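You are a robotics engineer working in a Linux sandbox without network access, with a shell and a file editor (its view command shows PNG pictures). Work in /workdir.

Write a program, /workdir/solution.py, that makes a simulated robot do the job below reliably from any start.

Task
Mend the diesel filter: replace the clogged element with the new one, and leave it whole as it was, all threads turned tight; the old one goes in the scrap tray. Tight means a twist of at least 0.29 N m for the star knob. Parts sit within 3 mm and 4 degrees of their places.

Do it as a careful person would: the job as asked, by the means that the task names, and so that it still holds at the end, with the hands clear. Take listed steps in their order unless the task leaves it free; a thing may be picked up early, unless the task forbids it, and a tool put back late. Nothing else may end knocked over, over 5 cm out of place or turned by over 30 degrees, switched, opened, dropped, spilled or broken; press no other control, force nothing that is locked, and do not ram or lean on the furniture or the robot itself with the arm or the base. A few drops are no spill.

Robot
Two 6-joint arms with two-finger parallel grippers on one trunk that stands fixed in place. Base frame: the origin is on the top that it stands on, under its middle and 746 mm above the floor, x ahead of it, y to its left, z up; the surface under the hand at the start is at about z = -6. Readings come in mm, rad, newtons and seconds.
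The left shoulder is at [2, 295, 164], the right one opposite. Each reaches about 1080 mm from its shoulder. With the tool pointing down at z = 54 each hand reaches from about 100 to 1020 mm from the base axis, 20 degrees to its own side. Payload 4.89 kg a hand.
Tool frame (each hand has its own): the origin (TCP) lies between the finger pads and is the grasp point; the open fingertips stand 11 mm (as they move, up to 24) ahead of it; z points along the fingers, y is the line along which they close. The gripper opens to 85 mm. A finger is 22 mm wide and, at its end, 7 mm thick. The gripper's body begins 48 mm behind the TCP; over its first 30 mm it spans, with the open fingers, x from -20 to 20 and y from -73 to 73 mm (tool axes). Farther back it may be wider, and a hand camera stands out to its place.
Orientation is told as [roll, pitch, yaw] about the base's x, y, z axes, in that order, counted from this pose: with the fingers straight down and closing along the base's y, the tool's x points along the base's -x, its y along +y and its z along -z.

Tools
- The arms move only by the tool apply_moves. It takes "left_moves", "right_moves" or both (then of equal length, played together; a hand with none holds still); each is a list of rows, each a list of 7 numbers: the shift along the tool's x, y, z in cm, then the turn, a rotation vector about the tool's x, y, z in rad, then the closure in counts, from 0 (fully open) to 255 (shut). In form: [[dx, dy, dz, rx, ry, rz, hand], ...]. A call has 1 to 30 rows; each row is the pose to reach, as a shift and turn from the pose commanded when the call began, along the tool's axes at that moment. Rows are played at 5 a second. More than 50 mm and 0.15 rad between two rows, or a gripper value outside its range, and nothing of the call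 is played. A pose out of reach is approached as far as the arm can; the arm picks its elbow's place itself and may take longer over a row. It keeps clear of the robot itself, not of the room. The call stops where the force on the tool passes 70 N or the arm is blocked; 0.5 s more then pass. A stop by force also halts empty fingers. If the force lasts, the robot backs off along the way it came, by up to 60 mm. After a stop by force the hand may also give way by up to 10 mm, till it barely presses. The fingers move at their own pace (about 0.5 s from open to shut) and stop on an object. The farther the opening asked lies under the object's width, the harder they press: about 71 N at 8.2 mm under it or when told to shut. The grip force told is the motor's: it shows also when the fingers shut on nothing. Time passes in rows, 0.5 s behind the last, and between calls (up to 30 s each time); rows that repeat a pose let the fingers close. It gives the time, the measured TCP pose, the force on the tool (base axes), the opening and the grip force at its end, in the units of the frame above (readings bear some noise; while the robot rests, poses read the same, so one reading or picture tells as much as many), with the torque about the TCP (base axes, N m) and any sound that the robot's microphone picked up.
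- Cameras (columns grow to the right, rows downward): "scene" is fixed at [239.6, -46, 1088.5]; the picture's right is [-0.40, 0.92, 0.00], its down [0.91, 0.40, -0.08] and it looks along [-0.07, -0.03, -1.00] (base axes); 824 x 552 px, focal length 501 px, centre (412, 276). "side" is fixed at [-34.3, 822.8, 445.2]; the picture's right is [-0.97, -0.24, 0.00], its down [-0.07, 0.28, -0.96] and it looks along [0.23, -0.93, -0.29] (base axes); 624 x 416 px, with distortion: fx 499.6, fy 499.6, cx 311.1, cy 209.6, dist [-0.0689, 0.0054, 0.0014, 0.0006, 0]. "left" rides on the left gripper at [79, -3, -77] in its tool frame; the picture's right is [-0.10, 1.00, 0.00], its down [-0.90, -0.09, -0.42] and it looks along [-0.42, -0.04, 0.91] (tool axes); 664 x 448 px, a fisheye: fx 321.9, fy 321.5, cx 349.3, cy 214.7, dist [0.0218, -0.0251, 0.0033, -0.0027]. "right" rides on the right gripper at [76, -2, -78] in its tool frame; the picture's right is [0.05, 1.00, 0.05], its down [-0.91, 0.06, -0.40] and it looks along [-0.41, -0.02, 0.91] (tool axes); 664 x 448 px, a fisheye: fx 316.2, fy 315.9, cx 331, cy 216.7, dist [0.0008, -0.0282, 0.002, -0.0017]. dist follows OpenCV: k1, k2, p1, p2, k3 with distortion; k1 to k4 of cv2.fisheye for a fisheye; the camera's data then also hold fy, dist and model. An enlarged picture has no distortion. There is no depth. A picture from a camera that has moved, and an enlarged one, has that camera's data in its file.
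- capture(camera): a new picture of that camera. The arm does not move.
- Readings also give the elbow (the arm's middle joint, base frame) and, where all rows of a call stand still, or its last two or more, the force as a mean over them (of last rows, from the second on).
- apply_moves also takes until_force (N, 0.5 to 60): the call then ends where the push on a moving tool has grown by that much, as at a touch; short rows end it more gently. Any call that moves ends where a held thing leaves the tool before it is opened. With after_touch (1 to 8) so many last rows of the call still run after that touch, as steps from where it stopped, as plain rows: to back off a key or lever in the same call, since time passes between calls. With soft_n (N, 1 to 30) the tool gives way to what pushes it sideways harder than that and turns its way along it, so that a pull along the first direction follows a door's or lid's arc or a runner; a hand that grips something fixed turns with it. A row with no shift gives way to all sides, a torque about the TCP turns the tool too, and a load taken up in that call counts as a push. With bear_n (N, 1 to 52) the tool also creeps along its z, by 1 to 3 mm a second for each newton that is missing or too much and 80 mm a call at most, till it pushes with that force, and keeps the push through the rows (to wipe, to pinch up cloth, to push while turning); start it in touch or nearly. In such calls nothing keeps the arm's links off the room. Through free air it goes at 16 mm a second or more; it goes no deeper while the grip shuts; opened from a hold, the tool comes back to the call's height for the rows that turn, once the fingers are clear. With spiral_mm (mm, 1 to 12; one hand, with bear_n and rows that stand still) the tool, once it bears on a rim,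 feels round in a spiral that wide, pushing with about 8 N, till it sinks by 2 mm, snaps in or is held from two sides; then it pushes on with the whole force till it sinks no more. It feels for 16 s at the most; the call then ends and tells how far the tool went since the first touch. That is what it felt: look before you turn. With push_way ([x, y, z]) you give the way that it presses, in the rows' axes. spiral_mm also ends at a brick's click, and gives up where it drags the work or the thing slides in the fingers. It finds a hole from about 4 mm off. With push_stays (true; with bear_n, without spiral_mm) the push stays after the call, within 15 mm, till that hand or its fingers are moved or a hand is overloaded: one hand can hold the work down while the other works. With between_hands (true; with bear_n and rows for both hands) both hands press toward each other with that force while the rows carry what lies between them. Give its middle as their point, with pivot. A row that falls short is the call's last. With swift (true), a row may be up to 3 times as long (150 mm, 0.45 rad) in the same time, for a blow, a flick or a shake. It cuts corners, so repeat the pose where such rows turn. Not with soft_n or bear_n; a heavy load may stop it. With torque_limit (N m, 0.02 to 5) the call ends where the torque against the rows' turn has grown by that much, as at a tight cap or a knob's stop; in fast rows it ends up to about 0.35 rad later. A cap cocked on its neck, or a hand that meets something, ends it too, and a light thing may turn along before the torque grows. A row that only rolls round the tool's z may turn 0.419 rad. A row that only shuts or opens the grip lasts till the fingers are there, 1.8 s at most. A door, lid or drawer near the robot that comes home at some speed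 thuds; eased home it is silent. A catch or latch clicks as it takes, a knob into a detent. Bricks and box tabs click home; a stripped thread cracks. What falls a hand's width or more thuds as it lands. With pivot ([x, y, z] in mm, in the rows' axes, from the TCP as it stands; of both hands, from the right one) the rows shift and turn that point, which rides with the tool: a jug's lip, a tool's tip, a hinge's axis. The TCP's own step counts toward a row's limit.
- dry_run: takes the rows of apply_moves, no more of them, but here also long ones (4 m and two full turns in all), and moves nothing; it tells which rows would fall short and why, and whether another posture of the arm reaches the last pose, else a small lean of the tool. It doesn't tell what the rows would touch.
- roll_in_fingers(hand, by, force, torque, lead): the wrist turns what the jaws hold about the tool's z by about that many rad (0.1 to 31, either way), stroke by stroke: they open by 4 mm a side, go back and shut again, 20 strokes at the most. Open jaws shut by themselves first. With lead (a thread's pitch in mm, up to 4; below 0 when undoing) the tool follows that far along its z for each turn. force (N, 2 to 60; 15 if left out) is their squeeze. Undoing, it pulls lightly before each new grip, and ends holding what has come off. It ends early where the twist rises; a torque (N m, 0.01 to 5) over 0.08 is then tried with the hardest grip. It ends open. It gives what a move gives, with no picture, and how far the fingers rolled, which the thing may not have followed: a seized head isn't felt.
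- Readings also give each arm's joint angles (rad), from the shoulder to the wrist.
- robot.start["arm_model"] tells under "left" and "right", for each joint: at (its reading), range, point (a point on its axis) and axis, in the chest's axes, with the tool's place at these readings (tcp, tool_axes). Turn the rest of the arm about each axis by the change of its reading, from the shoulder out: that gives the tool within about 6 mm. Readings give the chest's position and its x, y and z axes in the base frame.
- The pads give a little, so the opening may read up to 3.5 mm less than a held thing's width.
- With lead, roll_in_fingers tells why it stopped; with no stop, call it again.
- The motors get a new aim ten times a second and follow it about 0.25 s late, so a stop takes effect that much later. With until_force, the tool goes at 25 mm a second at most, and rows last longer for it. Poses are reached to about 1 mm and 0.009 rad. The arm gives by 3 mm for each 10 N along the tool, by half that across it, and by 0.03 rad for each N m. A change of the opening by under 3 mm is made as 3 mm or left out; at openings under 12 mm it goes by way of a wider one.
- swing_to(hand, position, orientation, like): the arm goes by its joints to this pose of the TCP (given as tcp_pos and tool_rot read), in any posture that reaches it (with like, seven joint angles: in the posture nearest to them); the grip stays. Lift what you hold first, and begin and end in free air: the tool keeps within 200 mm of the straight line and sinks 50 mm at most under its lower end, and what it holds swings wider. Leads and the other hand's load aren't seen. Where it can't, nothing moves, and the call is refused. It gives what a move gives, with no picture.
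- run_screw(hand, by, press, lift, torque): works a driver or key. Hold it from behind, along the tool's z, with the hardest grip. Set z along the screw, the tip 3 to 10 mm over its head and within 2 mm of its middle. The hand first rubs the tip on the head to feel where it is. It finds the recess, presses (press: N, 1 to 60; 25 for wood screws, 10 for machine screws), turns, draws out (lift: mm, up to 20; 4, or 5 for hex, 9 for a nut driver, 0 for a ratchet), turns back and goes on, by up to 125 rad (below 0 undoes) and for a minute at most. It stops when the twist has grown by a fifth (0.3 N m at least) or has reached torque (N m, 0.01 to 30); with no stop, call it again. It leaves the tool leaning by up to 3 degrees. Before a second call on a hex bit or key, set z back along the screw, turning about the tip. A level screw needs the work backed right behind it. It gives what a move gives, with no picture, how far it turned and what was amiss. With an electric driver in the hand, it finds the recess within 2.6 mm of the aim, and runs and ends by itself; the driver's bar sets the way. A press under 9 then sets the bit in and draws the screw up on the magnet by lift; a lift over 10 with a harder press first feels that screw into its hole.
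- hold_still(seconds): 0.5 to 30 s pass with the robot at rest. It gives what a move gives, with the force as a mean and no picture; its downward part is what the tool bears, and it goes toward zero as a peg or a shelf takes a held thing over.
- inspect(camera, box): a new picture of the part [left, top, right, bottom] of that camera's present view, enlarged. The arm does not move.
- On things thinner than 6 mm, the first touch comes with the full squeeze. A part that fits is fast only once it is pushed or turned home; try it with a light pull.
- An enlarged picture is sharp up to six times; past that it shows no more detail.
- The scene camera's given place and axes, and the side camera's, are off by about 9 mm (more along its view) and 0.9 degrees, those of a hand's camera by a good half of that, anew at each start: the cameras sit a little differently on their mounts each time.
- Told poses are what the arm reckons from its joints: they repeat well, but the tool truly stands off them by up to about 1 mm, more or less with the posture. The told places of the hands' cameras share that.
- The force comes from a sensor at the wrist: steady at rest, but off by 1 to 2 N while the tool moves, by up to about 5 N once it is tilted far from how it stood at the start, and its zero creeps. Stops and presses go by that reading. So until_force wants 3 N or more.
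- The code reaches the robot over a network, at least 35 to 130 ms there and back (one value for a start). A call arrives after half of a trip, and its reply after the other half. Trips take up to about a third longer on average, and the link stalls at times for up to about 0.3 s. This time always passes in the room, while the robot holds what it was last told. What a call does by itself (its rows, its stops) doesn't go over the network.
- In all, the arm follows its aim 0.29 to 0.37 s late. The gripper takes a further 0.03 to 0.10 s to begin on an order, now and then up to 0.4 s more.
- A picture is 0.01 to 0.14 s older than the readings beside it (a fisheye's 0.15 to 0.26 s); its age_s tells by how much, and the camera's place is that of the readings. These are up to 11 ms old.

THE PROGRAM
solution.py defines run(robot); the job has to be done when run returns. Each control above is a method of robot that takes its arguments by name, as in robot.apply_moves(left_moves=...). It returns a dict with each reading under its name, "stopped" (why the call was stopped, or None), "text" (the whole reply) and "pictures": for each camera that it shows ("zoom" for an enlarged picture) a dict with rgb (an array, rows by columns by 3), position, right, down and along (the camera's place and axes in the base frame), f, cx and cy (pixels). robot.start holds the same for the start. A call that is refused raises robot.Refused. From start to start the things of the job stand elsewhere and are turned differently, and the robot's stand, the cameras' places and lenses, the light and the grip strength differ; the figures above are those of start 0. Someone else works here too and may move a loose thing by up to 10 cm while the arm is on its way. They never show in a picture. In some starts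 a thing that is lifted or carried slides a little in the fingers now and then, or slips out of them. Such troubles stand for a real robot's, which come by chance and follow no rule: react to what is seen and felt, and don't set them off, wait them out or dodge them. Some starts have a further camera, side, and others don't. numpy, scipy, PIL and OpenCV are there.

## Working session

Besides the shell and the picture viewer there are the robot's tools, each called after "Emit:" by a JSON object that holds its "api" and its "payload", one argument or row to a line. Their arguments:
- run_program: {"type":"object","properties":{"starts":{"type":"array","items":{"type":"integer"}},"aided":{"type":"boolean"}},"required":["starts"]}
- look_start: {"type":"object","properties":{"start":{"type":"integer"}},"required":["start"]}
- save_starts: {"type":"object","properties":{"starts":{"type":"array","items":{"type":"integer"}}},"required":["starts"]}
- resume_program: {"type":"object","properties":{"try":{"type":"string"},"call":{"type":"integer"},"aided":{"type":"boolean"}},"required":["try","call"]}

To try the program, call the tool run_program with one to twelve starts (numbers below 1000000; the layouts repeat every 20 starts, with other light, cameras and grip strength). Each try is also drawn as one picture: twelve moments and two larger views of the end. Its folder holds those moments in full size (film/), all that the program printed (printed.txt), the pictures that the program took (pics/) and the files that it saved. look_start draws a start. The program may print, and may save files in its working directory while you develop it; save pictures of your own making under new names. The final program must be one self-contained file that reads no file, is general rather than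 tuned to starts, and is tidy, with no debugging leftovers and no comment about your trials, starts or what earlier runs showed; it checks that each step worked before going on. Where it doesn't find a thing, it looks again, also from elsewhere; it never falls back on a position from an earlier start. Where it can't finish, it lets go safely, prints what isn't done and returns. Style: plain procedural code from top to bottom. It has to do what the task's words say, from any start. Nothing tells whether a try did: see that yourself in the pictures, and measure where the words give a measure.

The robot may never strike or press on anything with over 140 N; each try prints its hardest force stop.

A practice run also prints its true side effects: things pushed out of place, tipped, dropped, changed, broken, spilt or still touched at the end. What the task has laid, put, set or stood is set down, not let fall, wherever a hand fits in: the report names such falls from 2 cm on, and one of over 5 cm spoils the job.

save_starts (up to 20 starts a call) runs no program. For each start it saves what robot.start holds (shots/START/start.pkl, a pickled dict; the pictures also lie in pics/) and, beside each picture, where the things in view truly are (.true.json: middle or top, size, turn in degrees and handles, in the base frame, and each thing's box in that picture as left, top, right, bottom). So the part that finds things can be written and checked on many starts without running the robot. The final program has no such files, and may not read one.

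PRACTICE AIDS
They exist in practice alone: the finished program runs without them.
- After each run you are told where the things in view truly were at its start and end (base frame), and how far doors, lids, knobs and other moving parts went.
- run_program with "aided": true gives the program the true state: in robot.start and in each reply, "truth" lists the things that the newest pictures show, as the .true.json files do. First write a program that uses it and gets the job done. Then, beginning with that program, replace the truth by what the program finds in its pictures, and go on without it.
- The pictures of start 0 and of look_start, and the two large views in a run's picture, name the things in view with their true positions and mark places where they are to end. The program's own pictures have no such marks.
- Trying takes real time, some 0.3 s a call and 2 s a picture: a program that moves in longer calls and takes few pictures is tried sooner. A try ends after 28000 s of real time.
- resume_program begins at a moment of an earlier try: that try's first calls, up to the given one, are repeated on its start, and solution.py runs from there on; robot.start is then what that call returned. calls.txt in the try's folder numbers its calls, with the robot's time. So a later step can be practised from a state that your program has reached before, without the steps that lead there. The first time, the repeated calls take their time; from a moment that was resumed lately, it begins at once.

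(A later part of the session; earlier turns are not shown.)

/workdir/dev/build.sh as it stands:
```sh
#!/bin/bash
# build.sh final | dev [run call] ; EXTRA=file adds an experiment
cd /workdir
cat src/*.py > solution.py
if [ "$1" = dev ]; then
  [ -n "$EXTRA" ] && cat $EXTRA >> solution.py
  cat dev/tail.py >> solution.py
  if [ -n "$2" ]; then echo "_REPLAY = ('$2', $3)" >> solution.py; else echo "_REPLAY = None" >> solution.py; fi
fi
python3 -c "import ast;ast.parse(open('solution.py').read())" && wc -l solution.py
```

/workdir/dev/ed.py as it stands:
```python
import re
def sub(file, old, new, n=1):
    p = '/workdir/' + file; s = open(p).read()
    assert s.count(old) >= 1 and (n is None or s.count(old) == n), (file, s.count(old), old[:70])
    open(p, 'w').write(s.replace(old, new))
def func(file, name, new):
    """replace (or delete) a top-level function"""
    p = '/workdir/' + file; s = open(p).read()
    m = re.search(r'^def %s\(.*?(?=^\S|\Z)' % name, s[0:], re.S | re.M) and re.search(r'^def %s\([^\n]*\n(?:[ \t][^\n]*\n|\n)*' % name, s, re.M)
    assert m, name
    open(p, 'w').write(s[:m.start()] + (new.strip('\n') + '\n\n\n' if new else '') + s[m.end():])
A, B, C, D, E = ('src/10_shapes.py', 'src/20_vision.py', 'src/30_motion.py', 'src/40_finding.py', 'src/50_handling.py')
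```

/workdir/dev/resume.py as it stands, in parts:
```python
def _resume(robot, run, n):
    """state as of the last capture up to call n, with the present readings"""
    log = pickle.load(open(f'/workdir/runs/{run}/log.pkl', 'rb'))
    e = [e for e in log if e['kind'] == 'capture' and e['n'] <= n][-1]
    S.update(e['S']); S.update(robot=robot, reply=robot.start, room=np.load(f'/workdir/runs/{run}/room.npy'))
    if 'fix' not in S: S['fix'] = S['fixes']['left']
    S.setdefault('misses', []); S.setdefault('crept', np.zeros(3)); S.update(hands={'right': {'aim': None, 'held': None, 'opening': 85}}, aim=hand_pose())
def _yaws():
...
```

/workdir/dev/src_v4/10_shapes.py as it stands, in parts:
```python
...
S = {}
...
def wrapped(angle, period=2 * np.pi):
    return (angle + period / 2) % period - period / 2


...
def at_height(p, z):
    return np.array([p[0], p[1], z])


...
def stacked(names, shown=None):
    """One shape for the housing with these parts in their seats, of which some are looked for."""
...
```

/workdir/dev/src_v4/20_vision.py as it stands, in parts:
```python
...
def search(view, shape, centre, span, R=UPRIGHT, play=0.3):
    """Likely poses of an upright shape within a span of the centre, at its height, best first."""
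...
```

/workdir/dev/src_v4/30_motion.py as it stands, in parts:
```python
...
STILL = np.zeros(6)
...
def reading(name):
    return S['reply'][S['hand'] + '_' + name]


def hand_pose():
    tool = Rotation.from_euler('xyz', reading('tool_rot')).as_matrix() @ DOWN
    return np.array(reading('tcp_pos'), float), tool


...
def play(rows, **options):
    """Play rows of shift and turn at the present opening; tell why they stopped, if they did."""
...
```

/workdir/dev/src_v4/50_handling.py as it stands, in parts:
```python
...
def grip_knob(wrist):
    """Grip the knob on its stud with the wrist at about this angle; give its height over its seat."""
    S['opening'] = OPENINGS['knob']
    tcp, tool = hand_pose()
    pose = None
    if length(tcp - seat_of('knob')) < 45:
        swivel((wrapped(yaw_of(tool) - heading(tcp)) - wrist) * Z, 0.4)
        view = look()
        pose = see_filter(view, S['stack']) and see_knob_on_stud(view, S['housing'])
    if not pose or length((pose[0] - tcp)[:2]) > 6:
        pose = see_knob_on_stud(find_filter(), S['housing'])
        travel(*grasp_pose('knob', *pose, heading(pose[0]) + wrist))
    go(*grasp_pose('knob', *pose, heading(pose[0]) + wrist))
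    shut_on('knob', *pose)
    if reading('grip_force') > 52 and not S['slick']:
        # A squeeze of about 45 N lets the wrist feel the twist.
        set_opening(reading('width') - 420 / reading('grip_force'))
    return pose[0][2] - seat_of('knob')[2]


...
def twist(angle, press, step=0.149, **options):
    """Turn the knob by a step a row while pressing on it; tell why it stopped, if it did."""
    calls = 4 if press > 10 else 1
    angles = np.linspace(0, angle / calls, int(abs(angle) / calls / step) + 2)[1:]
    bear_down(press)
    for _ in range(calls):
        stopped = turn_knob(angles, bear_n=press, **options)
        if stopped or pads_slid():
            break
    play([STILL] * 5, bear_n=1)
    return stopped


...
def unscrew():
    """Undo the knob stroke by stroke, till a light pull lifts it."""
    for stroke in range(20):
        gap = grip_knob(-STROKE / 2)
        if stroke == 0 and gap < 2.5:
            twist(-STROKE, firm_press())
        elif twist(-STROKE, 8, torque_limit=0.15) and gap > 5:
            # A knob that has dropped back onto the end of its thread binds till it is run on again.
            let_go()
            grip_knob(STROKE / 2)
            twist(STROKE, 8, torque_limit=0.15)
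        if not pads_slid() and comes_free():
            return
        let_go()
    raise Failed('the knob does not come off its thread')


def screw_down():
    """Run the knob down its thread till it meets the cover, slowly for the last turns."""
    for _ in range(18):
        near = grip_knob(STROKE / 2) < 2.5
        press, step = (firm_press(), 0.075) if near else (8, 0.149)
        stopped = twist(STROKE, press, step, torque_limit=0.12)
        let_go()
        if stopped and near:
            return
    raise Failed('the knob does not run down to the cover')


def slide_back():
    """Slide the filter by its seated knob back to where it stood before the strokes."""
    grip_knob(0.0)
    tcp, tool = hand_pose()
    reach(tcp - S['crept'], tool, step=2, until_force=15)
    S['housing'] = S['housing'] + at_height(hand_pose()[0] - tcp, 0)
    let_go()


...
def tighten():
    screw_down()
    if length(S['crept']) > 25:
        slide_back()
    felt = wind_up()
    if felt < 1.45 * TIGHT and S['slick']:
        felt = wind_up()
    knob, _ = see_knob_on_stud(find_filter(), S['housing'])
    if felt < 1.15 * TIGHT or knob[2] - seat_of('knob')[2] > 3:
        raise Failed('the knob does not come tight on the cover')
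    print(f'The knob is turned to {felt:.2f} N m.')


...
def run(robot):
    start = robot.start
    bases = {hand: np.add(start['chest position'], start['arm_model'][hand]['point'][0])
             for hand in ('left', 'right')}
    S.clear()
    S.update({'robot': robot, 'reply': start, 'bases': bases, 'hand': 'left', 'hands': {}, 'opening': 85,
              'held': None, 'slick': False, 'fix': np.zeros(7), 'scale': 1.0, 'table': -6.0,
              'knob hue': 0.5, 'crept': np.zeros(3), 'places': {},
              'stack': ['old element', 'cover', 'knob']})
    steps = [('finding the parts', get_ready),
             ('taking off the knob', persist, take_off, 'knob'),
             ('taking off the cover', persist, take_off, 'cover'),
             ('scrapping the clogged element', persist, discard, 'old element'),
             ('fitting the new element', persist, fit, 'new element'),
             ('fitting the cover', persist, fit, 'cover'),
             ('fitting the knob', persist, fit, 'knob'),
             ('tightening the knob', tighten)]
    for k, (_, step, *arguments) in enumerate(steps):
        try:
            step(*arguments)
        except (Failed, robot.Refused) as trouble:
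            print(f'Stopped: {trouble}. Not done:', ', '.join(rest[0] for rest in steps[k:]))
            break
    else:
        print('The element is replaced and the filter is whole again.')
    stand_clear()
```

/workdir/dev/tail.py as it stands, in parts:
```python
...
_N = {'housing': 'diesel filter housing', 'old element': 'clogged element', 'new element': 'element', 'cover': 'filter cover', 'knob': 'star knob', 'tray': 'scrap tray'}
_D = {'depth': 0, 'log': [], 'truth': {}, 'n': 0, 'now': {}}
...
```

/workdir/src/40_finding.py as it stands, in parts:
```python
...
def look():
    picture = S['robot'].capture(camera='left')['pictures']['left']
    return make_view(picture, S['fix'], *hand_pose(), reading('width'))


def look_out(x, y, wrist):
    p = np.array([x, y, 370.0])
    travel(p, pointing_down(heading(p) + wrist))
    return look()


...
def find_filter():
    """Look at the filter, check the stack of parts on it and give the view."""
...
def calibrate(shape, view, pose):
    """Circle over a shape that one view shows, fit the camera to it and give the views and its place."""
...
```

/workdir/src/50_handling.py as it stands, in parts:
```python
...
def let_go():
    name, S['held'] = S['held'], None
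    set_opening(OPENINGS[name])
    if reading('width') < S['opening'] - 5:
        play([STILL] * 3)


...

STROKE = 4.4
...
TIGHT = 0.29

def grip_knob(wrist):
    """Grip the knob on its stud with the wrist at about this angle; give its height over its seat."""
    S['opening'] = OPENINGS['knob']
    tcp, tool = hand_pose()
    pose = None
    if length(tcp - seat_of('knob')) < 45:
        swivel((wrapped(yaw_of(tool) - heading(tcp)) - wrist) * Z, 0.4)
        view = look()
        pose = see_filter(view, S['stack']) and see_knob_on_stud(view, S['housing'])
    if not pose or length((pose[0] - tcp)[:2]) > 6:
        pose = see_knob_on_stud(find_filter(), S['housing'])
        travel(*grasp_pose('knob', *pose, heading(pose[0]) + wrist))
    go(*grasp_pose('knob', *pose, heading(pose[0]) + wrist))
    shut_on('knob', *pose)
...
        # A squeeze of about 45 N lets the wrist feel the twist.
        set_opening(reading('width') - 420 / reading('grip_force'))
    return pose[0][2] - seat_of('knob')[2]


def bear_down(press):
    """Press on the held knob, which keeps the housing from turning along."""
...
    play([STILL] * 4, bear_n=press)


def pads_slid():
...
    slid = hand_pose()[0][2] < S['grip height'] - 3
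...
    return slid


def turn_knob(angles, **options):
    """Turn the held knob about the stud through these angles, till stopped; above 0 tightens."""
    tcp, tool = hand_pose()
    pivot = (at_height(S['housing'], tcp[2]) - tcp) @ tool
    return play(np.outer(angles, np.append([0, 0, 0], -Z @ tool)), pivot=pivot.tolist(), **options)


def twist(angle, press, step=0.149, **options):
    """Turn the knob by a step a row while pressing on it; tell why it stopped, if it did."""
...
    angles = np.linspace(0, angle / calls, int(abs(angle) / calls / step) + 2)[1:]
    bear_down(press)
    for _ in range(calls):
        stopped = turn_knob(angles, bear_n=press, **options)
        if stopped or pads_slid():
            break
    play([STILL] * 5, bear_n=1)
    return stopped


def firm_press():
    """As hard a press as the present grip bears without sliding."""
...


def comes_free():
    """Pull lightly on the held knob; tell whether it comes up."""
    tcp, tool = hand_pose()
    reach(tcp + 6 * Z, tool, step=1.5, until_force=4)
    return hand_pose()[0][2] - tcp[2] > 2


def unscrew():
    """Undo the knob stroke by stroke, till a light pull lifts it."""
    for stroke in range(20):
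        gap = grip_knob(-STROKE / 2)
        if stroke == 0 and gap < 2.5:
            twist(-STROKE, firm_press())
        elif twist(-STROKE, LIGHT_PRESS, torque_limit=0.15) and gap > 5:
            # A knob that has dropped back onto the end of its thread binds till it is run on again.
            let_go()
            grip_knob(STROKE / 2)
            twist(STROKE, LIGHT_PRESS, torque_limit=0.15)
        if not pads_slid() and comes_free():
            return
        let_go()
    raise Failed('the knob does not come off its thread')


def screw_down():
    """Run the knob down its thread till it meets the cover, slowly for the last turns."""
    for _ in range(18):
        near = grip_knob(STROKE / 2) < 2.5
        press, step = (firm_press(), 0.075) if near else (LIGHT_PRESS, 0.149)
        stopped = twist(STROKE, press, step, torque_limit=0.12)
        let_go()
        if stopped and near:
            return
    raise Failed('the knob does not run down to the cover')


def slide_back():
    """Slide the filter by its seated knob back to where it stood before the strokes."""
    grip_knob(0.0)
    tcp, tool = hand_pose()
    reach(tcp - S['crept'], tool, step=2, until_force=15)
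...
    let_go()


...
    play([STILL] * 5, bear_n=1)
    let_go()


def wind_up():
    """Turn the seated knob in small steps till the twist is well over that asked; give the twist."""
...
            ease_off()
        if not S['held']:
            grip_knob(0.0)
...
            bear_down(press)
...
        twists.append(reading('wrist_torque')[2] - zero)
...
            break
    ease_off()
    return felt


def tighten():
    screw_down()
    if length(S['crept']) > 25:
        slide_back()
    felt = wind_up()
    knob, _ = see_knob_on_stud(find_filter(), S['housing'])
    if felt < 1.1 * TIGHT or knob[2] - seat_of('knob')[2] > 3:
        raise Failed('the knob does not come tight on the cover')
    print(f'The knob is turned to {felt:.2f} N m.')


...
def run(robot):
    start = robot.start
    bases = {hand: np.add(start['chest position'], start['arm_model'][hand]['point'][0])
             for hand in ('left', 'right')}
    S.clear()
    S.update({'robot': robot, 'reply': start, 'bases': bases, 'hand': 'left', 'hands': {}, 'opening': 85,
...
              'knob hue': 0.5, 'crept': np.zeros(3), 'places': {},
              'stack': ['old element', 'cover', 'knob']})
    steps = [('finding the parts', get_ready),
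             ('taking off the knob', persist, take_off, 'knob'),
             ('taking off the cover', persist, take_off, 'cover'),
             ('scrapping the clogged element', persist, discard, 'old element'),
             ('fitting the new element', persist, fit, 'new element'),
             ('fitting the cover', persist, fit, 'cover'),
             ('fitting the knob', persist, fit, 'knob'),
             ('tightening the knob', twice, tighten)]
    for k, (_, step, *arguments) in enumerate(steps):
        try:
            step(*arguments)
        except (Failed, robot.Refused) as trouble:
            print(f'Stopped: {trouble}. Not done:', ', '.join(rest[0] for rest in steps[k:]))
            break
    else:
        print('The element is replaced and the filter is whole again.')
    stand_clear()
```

```bash
cd /workdir && cat > dev/e1.py <<'EOF'
exec(open('/workdir/dev/ed.py').read())
sub(E, "    if reading('grip_force') > 52 and not S['slick']:", "    if reading('grip_force') > 52 and not S['slides']:")
func(E, 'bear_down', '''
def bear_down(press):
    """Press on the held knob, which keeps the housing from turning along."""
    S['grip height'], S['press'] = hand_pose()[0][2], press
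    play([STILL] * 4, bear_n=press)
''')
func(E, 'pads_slid', '''
def pads_slid():
    """Whether the pads have slid down the knob; if so, note the ratio of press to squeeze."""
    slid = hand_pose()[0][2] < S['grip height'] - 3
    if slid and S['press'] > LIGHT_PRESS:
        S['slides'].append(S['press'] / reading('grip_force'))
    return slid
''')
func(E, 'firm_press', '''
def firm_press():
    """As hard a press as the present grip bears without sliding."""
    squeeze = reading('grip_force')
    limits = [np.clip(0.58 * squeeze, 20, 28)] + [0.65 * ratio * squeeze for ratio in S['slides']]
    return float(max(min(limits), LIGHT_PRESS + 1))
''')
sub(E, "STROKE = 4.4\n", "STROKE = 4.4\nLIGHT_PRESS = 8\n")
sub(E, "calls = 4 if press > 10 else 1", "calls = 4 if press > LIGHT_PRESS else 1")
sub(E, "STROKE, 8, torque_limit", "STROKE, LIGHT_PRESS, torque_limit", 2)
sub(E, "else (8, 0.149)", "else (LIGHT_PRESS, 0.149)")
sub(E, """    S['housing'] = S['housing'] + at_height(hand_pose()[0] - tcp, 0)
""", """    way = at_height(hand_pose()[0] - tcp, 0)
    S['housing'], S['crept'] = S['housing'] + way, S['crept'] + way
""")
func(E, 'wind_up', '''
def ease_off():
    play([STILL] * 5, bear_n=1)
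    let_go()


def wind_up():
    """Turn the seated knob in small steps till the twist is well over that asked; give the twist."""
    zero, twists, felt = reading('wrist_torque')[2], [0.0, 0.0], 0.0
    for step in range(20):
        if S['held'] and pads_slid():
            ease_off()
        if not S['held']:
            grip_knob(0.0)
            press, gripped_at = firm_press(), step
            bear_down(press)
        turn_knob([0.04], bear_n=press * float(np.interp(step - gripped_at, [5, 13], [1, 1.75])))
        twists.append(reading('wrist_torque')[2] - zero)
        felt = max(felt, np.median(twists[-3:]))
        # The margin sought shrinks as the steps add up, since the housing may be turning along.
        if felt > TIGHT * np.interp(step, [10, 17], [1.45, 1.1]):
            break
    ease_off()
    return felt
''')
sub(E, """    if felt < 1.45 * TIGHT and S['slick']:
        felt = wind_up()
""", "")
sub(E, "if felt < 1.15 * TIGHT or", "if felt < 1.1 * TIGHT or")
sub(E, "'slick': False", "'slides': []")
sub(E, "('tightening the knob', tighten)", "('tightening the knob', twice, tighten)")
EOF
python3 dev/e1.py; grep -n "slick" src/*.py
cat > dev/xx.py <<'EOF'


def run(robot):
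    start = robot.start
    bases = {h: np.add(start['chest position'], start['arm_model'][h]['point'][0]) for h in ('left', 'right')} if 'arm_model' in start else {'left': np.array([60., 420, 0]), 'right': np.array([60., -420, 0])}
    S.update({'robot': robot, 'reply': start, 'bases': bases, 'hand': 'left', 'hands': {}, 'opening': 64, 'held': None, 'slides': [], 'fix': np.zeros(7), 'scale': 1.0, 'table': -6.0,
              'knob hue': 0.5, 'crept': np.zeros(3), 'places': {}, 'stack': ['new element', 'cover', 'knob']})
    S['aim'] = hand_pose(); p = hand_pose()[0]
    shape = stacked(S['stack'], ['housing', 'cover', 'knob']); view = look_out(p[0] + 30, p[1], 0.0)
    f = search(view, shape, at_height(p, -6), 60, play=9)
    _, S['housing'] = calibrate(shape, view, f[0][1:]); S['table'] = S['housing'][2]
    print(_yaws()); print(wind_up(), S['slides']); find_filter(); print(_yaws())
def _yaws():
    look(); a, b = (_D['now'][_N[k]]['yaw'] for k in ('housing', 'knob'))
    return 'plate %d rel %d' % (a, wrapped(b - a, 360))
EOF
EXTRA=dev/xx.py dev/build.sh dev
```

```text
1710 solution.py
```

Emit:
{"api": "resume_program", "payload": {
  "try": "061_start2062",
  "call": 300,
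  "aided": true
}}

```text
start 2062: the program ran to its end; ended at 625 s after 51 calls; force stops 0; side effects: none; picture: runs/064_start2062/film.png
truly, at the start (base frame, mm): diesel filter housing middle [440.0, -43.0, 72.0], turned -92.0 degrees; element middle [217.0, -35.0, 36.0], turned 64.0 degrees; filter cover middle [440.0, -43.0, 103.0], turned -92.0 degrees; star knob middle [441.0, -43.0, 142.0], turned 52.0 degrees; scrap top [324.0, 226.0, 0.0], turned -103.0 degrees; leaflet middle [644.0, 50.0, 120.0], turned -91.0 degrees; scrap tray middle [324.0, 226.0, 13.0], turned -103.0 degrees; diesel element carton middle [515.0, 458.0, 46.0], turned -119.0 degrees
truly, at the end (base frame, mm): diesel filter housing middle [443.0, -43.0, 72.0], turned -92.0 degrees; element middle [443.0, -43.0, 68.0], turned 82.0 degrees; filter cover middle [443.0, -43.0, 103.0], turned -94.0 degrees; star knob middle [443.0, -44.0, 141.0], turned -93.0 degrees; clogged element middle [325.0, 225.0, 40.0], turned 3.0 degrees; scrap top [324.0, 226.0, 0.0], turned -103.0 degrees; leaflet middle [644.0, 50.0, 120.0], turned -91.0 degrees; scrap tray middle [324.0, 226.0, 13.0], turned -103.0 degrees
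plate -92 rel 17
0.47 [0.5842028985507246]
plate -92 rel -1
calls 51 cpu 6
```

Emit:
{"api": "resume_program", "payload": {
  "try": "061_start2041",
  "call": 301,
  "aided": true
}}

```text
start 2041: the program ran to its end; ended at 688 s after 40 calls; force stops 0; side effects: none; picture: runs/065_start2041/film.png
truly, at the start (base frame, mm): diesel filter housing middle [142.0, -109.0, 69.0], turned -101.0 degrees; element middle [-1.0, -276.0, 32.0], turned -147.0 degrees; filter cover middle [142.0, -109.0, 101.0], turned -101.0 degrees; star knob middle [141.0, -109.0, 140.0], turned -168.0 degrees; scrap top [223.0, 211.0, -4.0], turned -110.0 degrees; leaflet middle [436.0, -132.0, 120.0], turned -99.0 degrees; fuse chart middle [791.0, -105.0, 121.0], turned 79.0 degrees
truly, at the end (base frame, mm): diesel filter housing middle [143.0, -110.0, 69.0], turned -101.0 degrees; element middle [143.0, -110.0, 64.0], turned -141.0 degrees; filter cover middle [142.0, -110.0, 101.0], turned -98.0 degrees; star knob middle [142.0, -109.0, 139.0], turned 147.0 degrees; clogged element middle [224.0, 210.0, 36.0], turned 26.0 degrees; scrap top [223.0, 211.0, -4.0], turned -110.0 degrees; leaflet middle [436.0, -132.0, 120.0], turned -99.0 degrees; scrap tray middle [223.0, 211.0, 9.0], turned -110.0 degrees
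plate -101 rel -101
0.43 []
plate -101 rel -112
calls 40 cpu 9
```

```bash
cd /workdir && for r in $(ls -d runs/* | tail -2); do echo $r; grep " 1 {'bear_n'" $r/out.txt | sed -e "s/.*bear_n': \([0-9]*\)[0-9.]*} \[[^,]*,[^,]*, \([0-9.]*\)\].*Tz \([-0-9.]*\).*/\1N z\2 T\3;/" | tr '\n' ' '; echo; done
```

```text
runs/064_start2062
24N z159.2 T0.26; 24N z158.9 T0.3; 24N z158.8 T0.32; 24N z158.3 T0.39; 24N z156.8 T0.29; 24N z155.7 T0.33; 15N z159.3 T0.43; 15N z159.3 T0.43; 15N z159.5 T0.52; 15N z159.5 T0.48; 
runs/065_start2041
23N z157.9 T0.24; 23N z157.9 T0.26; 23N z157.8 T0.35; 23N z157.7 T0.37; 23N z157.5 T0.45; 23N z156.7 T0.44; 
```

```bash
cd /workdir && cat > dev/e1.py <<'EOF'
exec(open('/workdir/dev/ed.py').read())
sub(E, "S['press'] / reading('grip_force')", "S['press'] / max(reading('grip_force'), 1)")
sub(E, """    for stroke in range(20):
        gap = grip_knob(-STROKE / 2)
        if stroke == 0 and gap < 2.5:
""", """    loosened = False
    for _ in range(20):
        gap = grip_knob(-STROKE / 2)
        if gap < 2.5 and not loosened:
""")
sub(E, """        if not pads_slid() and comes_free():
            return
""", """        if not pads_slid():
            loosened = True
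            if comes_free():
                return
""")
EOF
python3 dev/e1.py; sed -i "s/S.setdefault('misses', \[\])/S.setdefault('slides', [])/" dev/resume.py; cp -r src dev/src_v5; dev/build.sh dev
```

```text
1698 solution.py
```

Emit:
{"api": "run_program", "payload": {
  "starts": [3010,3031,3052,3073,3094,3115,3136,3157,3178,3199,3201,3222],
  "aided": true
}}

```text
start 3010: the program ran to its end; ended at 606 s after 311 calls; force stops 0; side effects: none; picture: runs/066_start3010/film.png
truly, at the start (base frame, mm): diesel filter housing middle [328.0, 10.0, 79.0], turned -27.0 degrees; element middle [398.0, -238.0, 41.0], turned 108.0 degrees; filter cover middle [328.0, 10.0, 112.0], turned -27.0 degrees; star knob middle [329.0, 11.0, 153.0], turned 28.0 degrees; scrap top [327.0, 245.0, 3.0], turned -106.0 degrees; leaflet middle [610.0, -2.0, 124.0], turned -100.0 degrees; diesel element carton middle [616.0, 381.0, 46.0], turned 153.0 degrees; scrap tray middle [327.0, 245.0, 17.0], turned -106.0 degrees
truly, at the end (base frame, mm): diesel filter housing middle [329.0, 12.0, 79.0], turned -28.0 degrees; element middle [329.0, 12.0, 74.0], turned 121.0 degrees; filter cover middle [330.0, 11.0, 112.0], turned -27.0 degrees; star knob middle [330.0, 11.0, 152.0], turned -19.0 degrees; clogged element middle [327.0, 245.0, 45.0], turned 75.0 degrees; scrap top [327.0, 245.0, 3.0], turned -106.0 degrees; leaflet middle [610.0, -2.0, 124.0], turned -100.0 degrees; scrap tray middle [327.0, 245.0, 17.0], turned -106.0 degrees; timing gear middle [123.0, 232.0, 12.0], turned -108.0 degrees
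The knob is turned to 0.52 N m.
The element is replaced and the filter is whole again.
calls 311 cpu 25

start 3031: the program ran to its end; ended at 662 s after 328 calls; force stops 0; side effects: none; picture: runs/066_start3031/film.png
truly, at the start (base frame, mm): diesel filter housing middle [376.0, -68.0, 80.0], turned -94.0 degrees; element middle [233.0, -273.0, 40.0], turned -27.0 degrees; filter cover middle [376.0, -68.0, 115.0], turned -94.0 degrees; star knob middle [376.0, -67.0, 157.0], turned 72.0 degrees; scrap top [331.0, 209.0, 0.0], turned -84.0 degrees; leaflet middle [590.0, -52.0, 139.0], turned -95.0 degrees; diesel element carton middle [619.0, 354.0, 43.0], turned -143.0 degrees; scrap tray middle [331.0, 209.0, 15.0], turned -84.0 degrees; fuse chart middle [889.0, -180.0, 128.0], turned 77.0 degrees
truly, at the end (base frame, mm): diesel filter housing middle [378.0, -71.0, 80.0], turned -95.0 degrees; element middle [378.0, -72.0, 75.0], turned 27.0 degrees; filter cover middle [378.0, -72.0, 115.0], turned -94.0 degrees; star knob middle [377.0, -72.0, 157.0], turned -156.0 degrees; clogged element middle [332.0, 209.0, 44.0], turned 27.0 degrees; scrap top [331.0, 209.0, 0.0], turned -84.0 degrees; leaflet middle [590.0, -52.0, 139.0], turned -95.0 degrees; scrap tray middle [331.0, 209.0, 15.0], turned -84.0 degrees
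The knob is turned to 0.45 N m.
The element is replaced and the filter is whole again.
calls 328 cpu 27

start 3052: the program ran to its end; ended at 684 s after 343 calls; force stops 0; side effects: none; picture: runs/066_start3052/film.png
truly, at the start (base frame, mm): diesel filter housing middle [300.0, -46.0, 75.0], turned -85.0 degrees; element middle [215.0, -325.0, 39.0], turned 144.0 degrees; filter cover middle [300.0, -46.0, 107.0], turned -85.0 degrees; star knob middle [299.0, -47.0, 146.0], turned -121.0 degrees; scrap top [268.0, 254.0, 3.0], turned -78.0 degrees; leaflet middle [529.0, -49.0, 127.0], turned -96.0 degrees; diesel element carton middle [408.0, 430.0, 50.0], turned -158.0 degrees; scrap tray middle [268.0, 254.0, 18.0], turned -78.0 degrees
truly, at the end (base frame, mm): diesel filter housing middle [299.0, -56.0, 75.0], turned -86.0 degrees; element middle [299.0, -56.0, 71.0], turned -142.0 degrees; filter cover middle [299.0, -56.0, 107.0], turned -87.0 degrees; star knob middle [300.0, -56.0, 145.0], turned 10.0 degrees; clogged element middle [268.0, 254.0, 43.0], turned 59.0 degrees; scrap top [268.0, 254.0, 3.0], turned -78.0 degrees; leaflet middle [529.0, -49.0, 127.0], turned -96.0 degrees; scrap tray middle [268.0, 254.0, 18.0], turned -78.0 degrees
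The knob is turned to 0.46 N m.
The element is replaced and the filter is whole again.
calls 343 cpu 27

start 3073: the program ran to its end; ended at 693 s after 327 calls; force stops 0; side effects: none; picture: runs/066_start3073/film.png
truly, at the start (base frame, mm): diesel filter housing middle [218.0, -34.0, 75.0], turned -107.0 degrees; element middle [219.0, -264.0, 36.0], turned -7.0 degrees; filter cover middle [218.0, -34.0, 110.0], turned -107.0 degrees; star knob middle [219.0, -33.0, 152.0], turned 82.0 degrees; scrap top [245.0, 253.0, -4.0], turned -77.0 degrees; leaflet middle [473.0, 105.0, 126.0], turned -82.0 degrees; diesel element carton middle [483.0, 408.0, 39.0], turned 145.0 degrees
truly, at the end (base frame, mm): diesel filter housing middle [229.0, -36.0, 75.0], turned -109.0 degrees; element middle [229.0, -36.0, 71.0], turned 37.0 degrees; filter cover middle [229.0, -36.0, 110.0], turned -38.0 degrees; star knob middle [228.0, -36.0, 151.0], turned -151.0 degrees; clogged element middle [245.0, 253.0, 40.0], turned 61.0 degrees; scrap top [245.0, 253.0, -4.0], turned -77.0 degrees; leaflet middle [473.0, 105.0, 126.0], turned -82.0 degrees; scrap tray middle [245.0, 253.0, 10.0], turned -77.0 degrees
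The knob is turned to 0.43 N m.
The element is replaced and the filter is whole again.
calls 327 cpu 28

start 3094: the program ran to its end; ended at 677 s after 332 calls; force stops 0; side effects: none; picture: runs/066_start3094/film.png
truly, at the start (base frame, mm): diesel filter housing middle [268.0, 12.0, 72.0], turned -145.0 degrees; element middle [240.0, -261.0, 35.0], turned -98.0 degrees; filter cover middle [268.0, 12.0, 105.0], turned -145.0 degrees; star knob middle [267.0, 12.0, 144.0], turned -167.0 degrees; scrap top [285.0, 241.0, -1.0], turned -89.0 degrees; leaflet middle [542.0, -26.0, 136.0], turned -77.0 degrees; diesel element carton middle [436.0, 393.0, 45.0], turned 132.0 degrees; scrap tray middle [285.0, 241.0, 13.0], turned -89.0 degrees
truly, at the end (base frame, mm): diesel filter housing middle [274.0, 8.0, 72.0], turned -146.0 degrees; element middle [274.0, 8.0, 68.0], turned -97.0 degrees; filter cover middle [274.0, 8.0, 105.0], turned -146.0 degrees; star knob middle [274.0, 7.0, 143.0], turned -97.0 degrees; clogged element middle [285.0, 242.0, 40.0], turned -18.0 degrees; scrap top [285.0, 241.0, -1.0], turned -89.0 degrees; leaflet middle [542.0, -26.0, 136.0], turned -77.0 degrees; scrap tray middle [285.0, 241.0, 13.0], turned -89.0 degrees
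The knob is turned to 0.47 N m.
The element is replaced and the filter is whole again.
calls 332 cpu 27

start 3115: the program ran to its end; ended at 720 s after 343 calls; force stops 0; side effects: none; picture: runs/066_start3115/film.png
truly, at the start (base frame, mm): diesel filter housing middle [300.0, 25.0, 76.0], turned -87.0 degrees; element middle [414.0, -195.0, 37.0], turned 67.0 degrees; filter cover middle [300.0, 25.0, 110.0], turned -87.0 degrees; star knob middle [299.0, 24.0, 152.0], turned -121.0 degrees; scrap top [367.0, 236.0, -2.0], turned -90.0 degrees; leaflet middle [570.0, 69.0, 135.0], turned -88.0 degrees; diesel element carton middle [542.0, 408.0, 48.0], turned 153.0 degrees; scrap tray middle [367.0, 236.0, 11.0], turned -90.0 degrees
truly, at the end (base frame, mm): diesel filter housing middle [307.0, 20.0, 76.0], turned -87.0 degrees; element middle [307.0, 19.0, 71.0], turned 65.0 degrees; filter cover middle [308.0, 19.0, 110.0], turned -87.0 degrees; star knob middle [307.0, 21.0, 151.0], turned 78.0 degrees; clogged element middle [368.0, 235.0, 41.0], turned -42.0 degrees; scrap top [367.0, 236.0, -2.0], turned -90.0 degrees; leaflet middle [570.0, 69.0, 135.0], turned -88.0 degrees; scrap tray middle [367.0, 236.0, 11.0], turned -90.0 degrees; timing gear middle [84.0, 262.0, 7.0], turned -36.0 degrees
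Trying again: the new element slipped out of the fingers.
Trying again: the knob slipped out of the fingers.
The knob is turned to 0.49 N m.
The element is replaced and the filter is whole again.
calls 343 cpu 44

start 3136: the program ran to its end; ended at 555 s after 283 calls; force stops 0; side effects: none; picture: runs/066_start3136/film.png
truly, at the start (base frame, mm): diesel filter housing middle [308.0, -144.0, 83.0], turned -116.0 degrees; element middle [255.0, -344.0, 43.0], turned -178.0 degrees; filter cover middle [308.0, -144.0, 119.0], turned -116.0 degrees; star knob middle [307.0, -144.0, 162.0], turned 121.0 degrees; scrap top [316.0, 193.0, 3.0], turned -93.0 degrees; leaflet middle [554.0, -71.0, 134.0], turned -101.0 degrees
truly, at the end (base frame, mm): diesel filter housing middle [312.0, -143.0, 83.0], turned -117.0 degrees; element middle [312.0, -142.0, 79.0], turned -109.0 degrees; filter cover middle [312.0, -143.0, 119.0], turned -115.0 degrees; star knob middle [313.0, -143.0, 160.0], turned -64.0 degrees; clogged element middle [316.0, 193.0, 47.0], turned 22.0 degrees; scrap top [316.0, 193.0, 3.0], turned -93.0 degrees; leaflet middle [554.0, -71.0, 134.0], turned -101.0 degrees; scrap tray middle [316.0, 193.0, 16.0], turned -93.0 degrees
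The knob is turned to 0.52 N m.
The element is replaced and the filter is whole again.
calls 283 cpu 25

start 3157: the program ran to its end; ended at 656 s after 343 calls; force stops 0; side effects: none; picture: runs/066_start3157/film.png
truly, at the start (base frame, mm): diesel filter housing middle [383.0, -94.0, 68.0], turned -74.0 degrees; element middle [227.0, -194.0, 32.0], turned 17.0 degrees; filter cover middle [383.0, -94.0, 100.0], turned -74.0 degrees; star knob middle [383.0, -95.0, 139.0], turned -82.0 degrees; scrap top [290.0, 161.0, -4.0], turned -79.0 degrees; leaflet middle [596.0, -28.0, 126.0], turned -90.0 degrees; diesel element carton middle [507.0, 275.0, 40.0], turned 180.0 degrees; scrap tray middle [290.0, 161.0, 9.0], turned -79.0 degrees
truly, at the end (base frame, mm): diesel filter housing middle [386.0, -76.0, 68.0], turned -75.0 degrees; element middle [386.0, -76.0, 64.0], turned 67.0 degrees; filter cover middle [386.0, -76.0, 100.0], turned -72.0 degrees; star knob middle [387.0, -76.0, 137.0], turned -16.0 degrees; clogged element middle [291.0, 162.0, 36.0], turned 61.0 degrees; scrap top [291.0, 161.0, -4.0], turned -79.0 degrees; leaflet middle [596.0, -28.0, 126.0], turned -90.0 degrees; scrap tray middle [291.0, 161.0, 9.0], turned -79.0 degrees; diesel element carton middle [507.0, 275.0, 40.0], turned 180.0 degrees
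The knob is turned to 0.43 N m.
The element is replaced and the filter is whole again.
calls 343 cpu 27

start 3178: the program ran to its end; ended at 600 s after 306 calls; force stops 0; side effects: none; picture: runs/066_start3178/film.png
truly, at the start (base frame, mm): diesel filter housing middle [353.0, 24.0, 73.0], turned -110.0 degrees; element middle [273.0, -273.0, 36.0], turned 141.0 degrees; filter cover middle [353.0, 24.0, 106.0], turned -110.0 degrees; star knob middle [354.0, 24.0, 146.0], turned 39.0 degrees; scrap top [299.0, 245.0, -1.0], turned -86.0 degrees; leaflet middle [621.0, -16.0, 118.0], turned -82.0 degrees; diesel element carton middle [448.0, 451.0, 44.0], turned -113.0 degrees
truly, at the end (base frame, mm): diesel filter housing middle [352.0, 17.0, 73.0], turned -112.0 degrees; element middle [352.0, 16.0, 69.0], turned -174.0 degrees; filter cover middle [352.0, 17.0, 106.0], turned -116.0 degrees; star knob middle [353.0, 16.0, 144.0], turned -62.0 degrees; clogged element middle [298.0, 245.0, 40.0], turned -82.0 degrees; scrap top [299.0, 245.0, -1.0], turned -86.0 degrees; leaflet middle [621.0, -16.0, 118.0], turned -82.0 degrees; scrap tray middle [299.0, 245.0, 12.0], turned -86.0 degrees
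The knob is turned to 0.63 N m.
The element is replaced and the filter is whole again.
calls 306 cpu 25

start 3199: the program ran to its end; ended at 590 s after 302 calls; force stops 0; side effects: none; picture: runs/066_start3199/film.png
truly, at the start (base frame, mm): diesel filter housing middle [226.0, -102.0, 70.0], turned -56.0 degrees; element middle [217.0, -286.0, 33.0], turned -141.0 degrees; filter cover middle [226.0, -102.0, 103.0], turned -56.0 degrees; star knob middle [225.0, -102.0, 144.0], turned 165.0 degrees; scrap top [260.0, 233.0, -4.0], turned -102.0 degrees; leaflet middle [523.0, -1.0, 133.0], turned -81.0 degrees; diesel element carton middle [447.0, 334.0, 46.0], turned -175.0 degrees
truly, at the end (base frame, mm): diesel filter housing middle [224.0, -100.0, 70.0], turned -57.0 degrees; element middle [225.0, -101.0, 66.0], turned -76.0 degrees; filter cover middle [224.0, -100.0, 103.0], turned -52.0 degrees; star knob middle [224.0, -101.0, 142.0], turned -79.0 degrees; clogged element middle [260.0, 234.0, 37.0], turned 81.0 degrees; leaflet middle [523.0, -1.0, 133.0], turned -81.0 degrees; scrap tray middle [260.0, 233.0, 9.0], turned -102.0 degrees
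The knob is turned to 0.53 N m.
The element is replaced and the filter is whole again.
calls 302 cpu 26

start 3201: the program ran to its end; ended at 680 s after 334 calls; force stops 0; side effects: none; picture: runs/066_start3201/film.png
truly, at the start (base frame, mm): diesel filter housing middle [142.0, -109.0, 69.0], turned -101.0 degrees; element middle [-1.0, -276.0, 32.0], turned -147.0 degrees; filter cover middle [142.0, -109.0, 101.0], turned -101.0 degrees; star knob middle [141.0, -109.0, 140.0], turned -168.0 degrees; scrap top [223.0, 211.0, -4.0], turned -110.0 degrees; leaflet middle [436.0, -132.0, 120.0], turned -99.0 degrees
truly, at the end (base frame, mm): diesel filter housing middle [143.0, -110.0, 69.0], turned -101.0 degrees; element middle [143.0, -110.0, 64.0], turned -136.0 degrees; filter cover middle [143.0, -109.0, 101.0], turned -99.0 degrees; star knob middle [142.0, -110.0, 139.0], turned 169.0 degrees; clogged element middle [222.0, 211.0, 36.0], turned 23.0 degrees; scrap top [223.0, 211.0, -4.0], turned -110.0 degrees; leaflet middle [436.0, -132.0, 120.0], turned -99.0 degrees; scrap tray middle [223.0, 211.0, 9.0], turned -110.0 degrees
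The knob is turned to 0.45 N m.
The element is replaced and the filter is whole again.
calls 334 cpu 33

start 3222: the program ran to its end; ended at 615 s after 324 calls; force stops 0; side effects: none; picture: runs/066_start3222/film.png
truly, at the start (base frame, mm): diesel filter housing middle [440.0, -43.0, 72.0], turned -92.0 degrees; element middle [217.0, -35.0, 36.0], turned 64.0 degrees; filter cover middle [440.0, -43.0, 103.0], turned -92.0 degrees; star knob middle [441.0, -43.0, 142.0], turned 52.0 degrees; scrap top [324.0, 226.0, 0.0], turned -103.0 degrees; leaflet middle [644.0, 50.0, 120.0], turned -91.0 degrees; diesel element carton middle [515.0, 458.0, 46.0], turned -119.0 degrees; scrap tray middle [324.0, 226.0, 13.0], turned -103.0 degrees
truly, at the end (base frame, mm): diesel filter housing middle [442.0, -42.0, 72.0], turned -100.0 degrees; element middle [442.0, -42.0, 68.0], turned 64.0 degrees; filter cover middle [442.0, -42.0, 103.0], turned -91.0 degrees; star knob middle [442.0, -43.0, 141.0], turned -99.0 degrees; clogged element middle [322.0, 225.0, 40.0], turned 12.0 degrees; scrap top [324.0, 226.0, 0.0], turned -103.0 degrees; leaflet middle [644.0, 50.0, 120.0], turned -91.0 degrees; scrap tray middle [324.0, 226.0, 13.0], turned -103.0 degrees
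Trying again: the cover slipped out of the fingers.
The knob is turned to 0.47 N m.
The element is replaced and the filter is whole again.
calls 324 cpu 29
```

```bash
cd /workdir && for r in runs/066*; do echo $(basename $r) $(tail -45 $r/out.txt | grep " 1 {'bear_n'" | sed -e 's/.*Tz \([-0-9.]*\).*/\1/') '|' $(grep see_knob_on_stud $r/out.txt | tail -3 | sed -e 's/.*plate//' | uniq); done; dev/build.sh final; awk 'length>110{print FNR": "length}' solution.py; grep -n "open(\|truth\|pickle\|/workdir" solution.py; cp solution.py dev/final_067.py
```

```text
066_start3010 0.25 0.26 0.35 0.41 0.33 0.53 0.64 | -27.0 knob -3.0 -28.0 knob -19.0
066_start3031 0.18 0.28 0.33 0.41 0.44 0.6 | -94.0 knob -142.0 -95.0 knob -156.0
066_start3052 0.3 0.36 0.37 0.47 0.53 | -85.0 knob 22.0 -86.0 knob 10.0
066_start3073 0.14 -0.07 0.01 0.2 0.37 0.57 0.39 0.44 | -107.0 knob -133.0 -109.0 knob -151.0
066_start3094 0.15 0.27 0.35 0.41 0.47 0.48 | -145.0 knob -84.0 -146.0 knob -97.0
066_start3115 0.26 0.37 0.38 0.47 0.54 | -87.0 knob 90.0 -87.0 knob 78.0
066_start3136 0.25 0.31 0.32 0.4 0.52 0.59 | -116.0 knob -51.0 -117.0 knob -64.0
066_start3157 0.19 0.19 0.16 0.31 0.25 0.58 0.44 | -74.0 knob 1.0 -75.0 knob -16.0
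066_start3178 0.05 -0.04 0.31 0.33 0.24 0.32 0.42 0.43 0.37 0.42 0.74 0.63 | -111.0 knob -34.0 -112.0 knob -62.0
066_start3199 0.21 -0.02 0.21 0.27 0.09 0.34 0.32 0.66 0.52 | -56.0 knob -58.0 -57.0 knob -79.0
066_start3201 0.22 0.3 0.36 0.42 0.45 0.5 | -101.0 knob -177.0 -101.0 knob 169.0
066_start3222 0.24 0.29 0.34 0.38 0.35 0.39 0.42 0.49 0.47 | -92.0 knob -79.0 -100.0 knob -99.0
1611 solution.py
```

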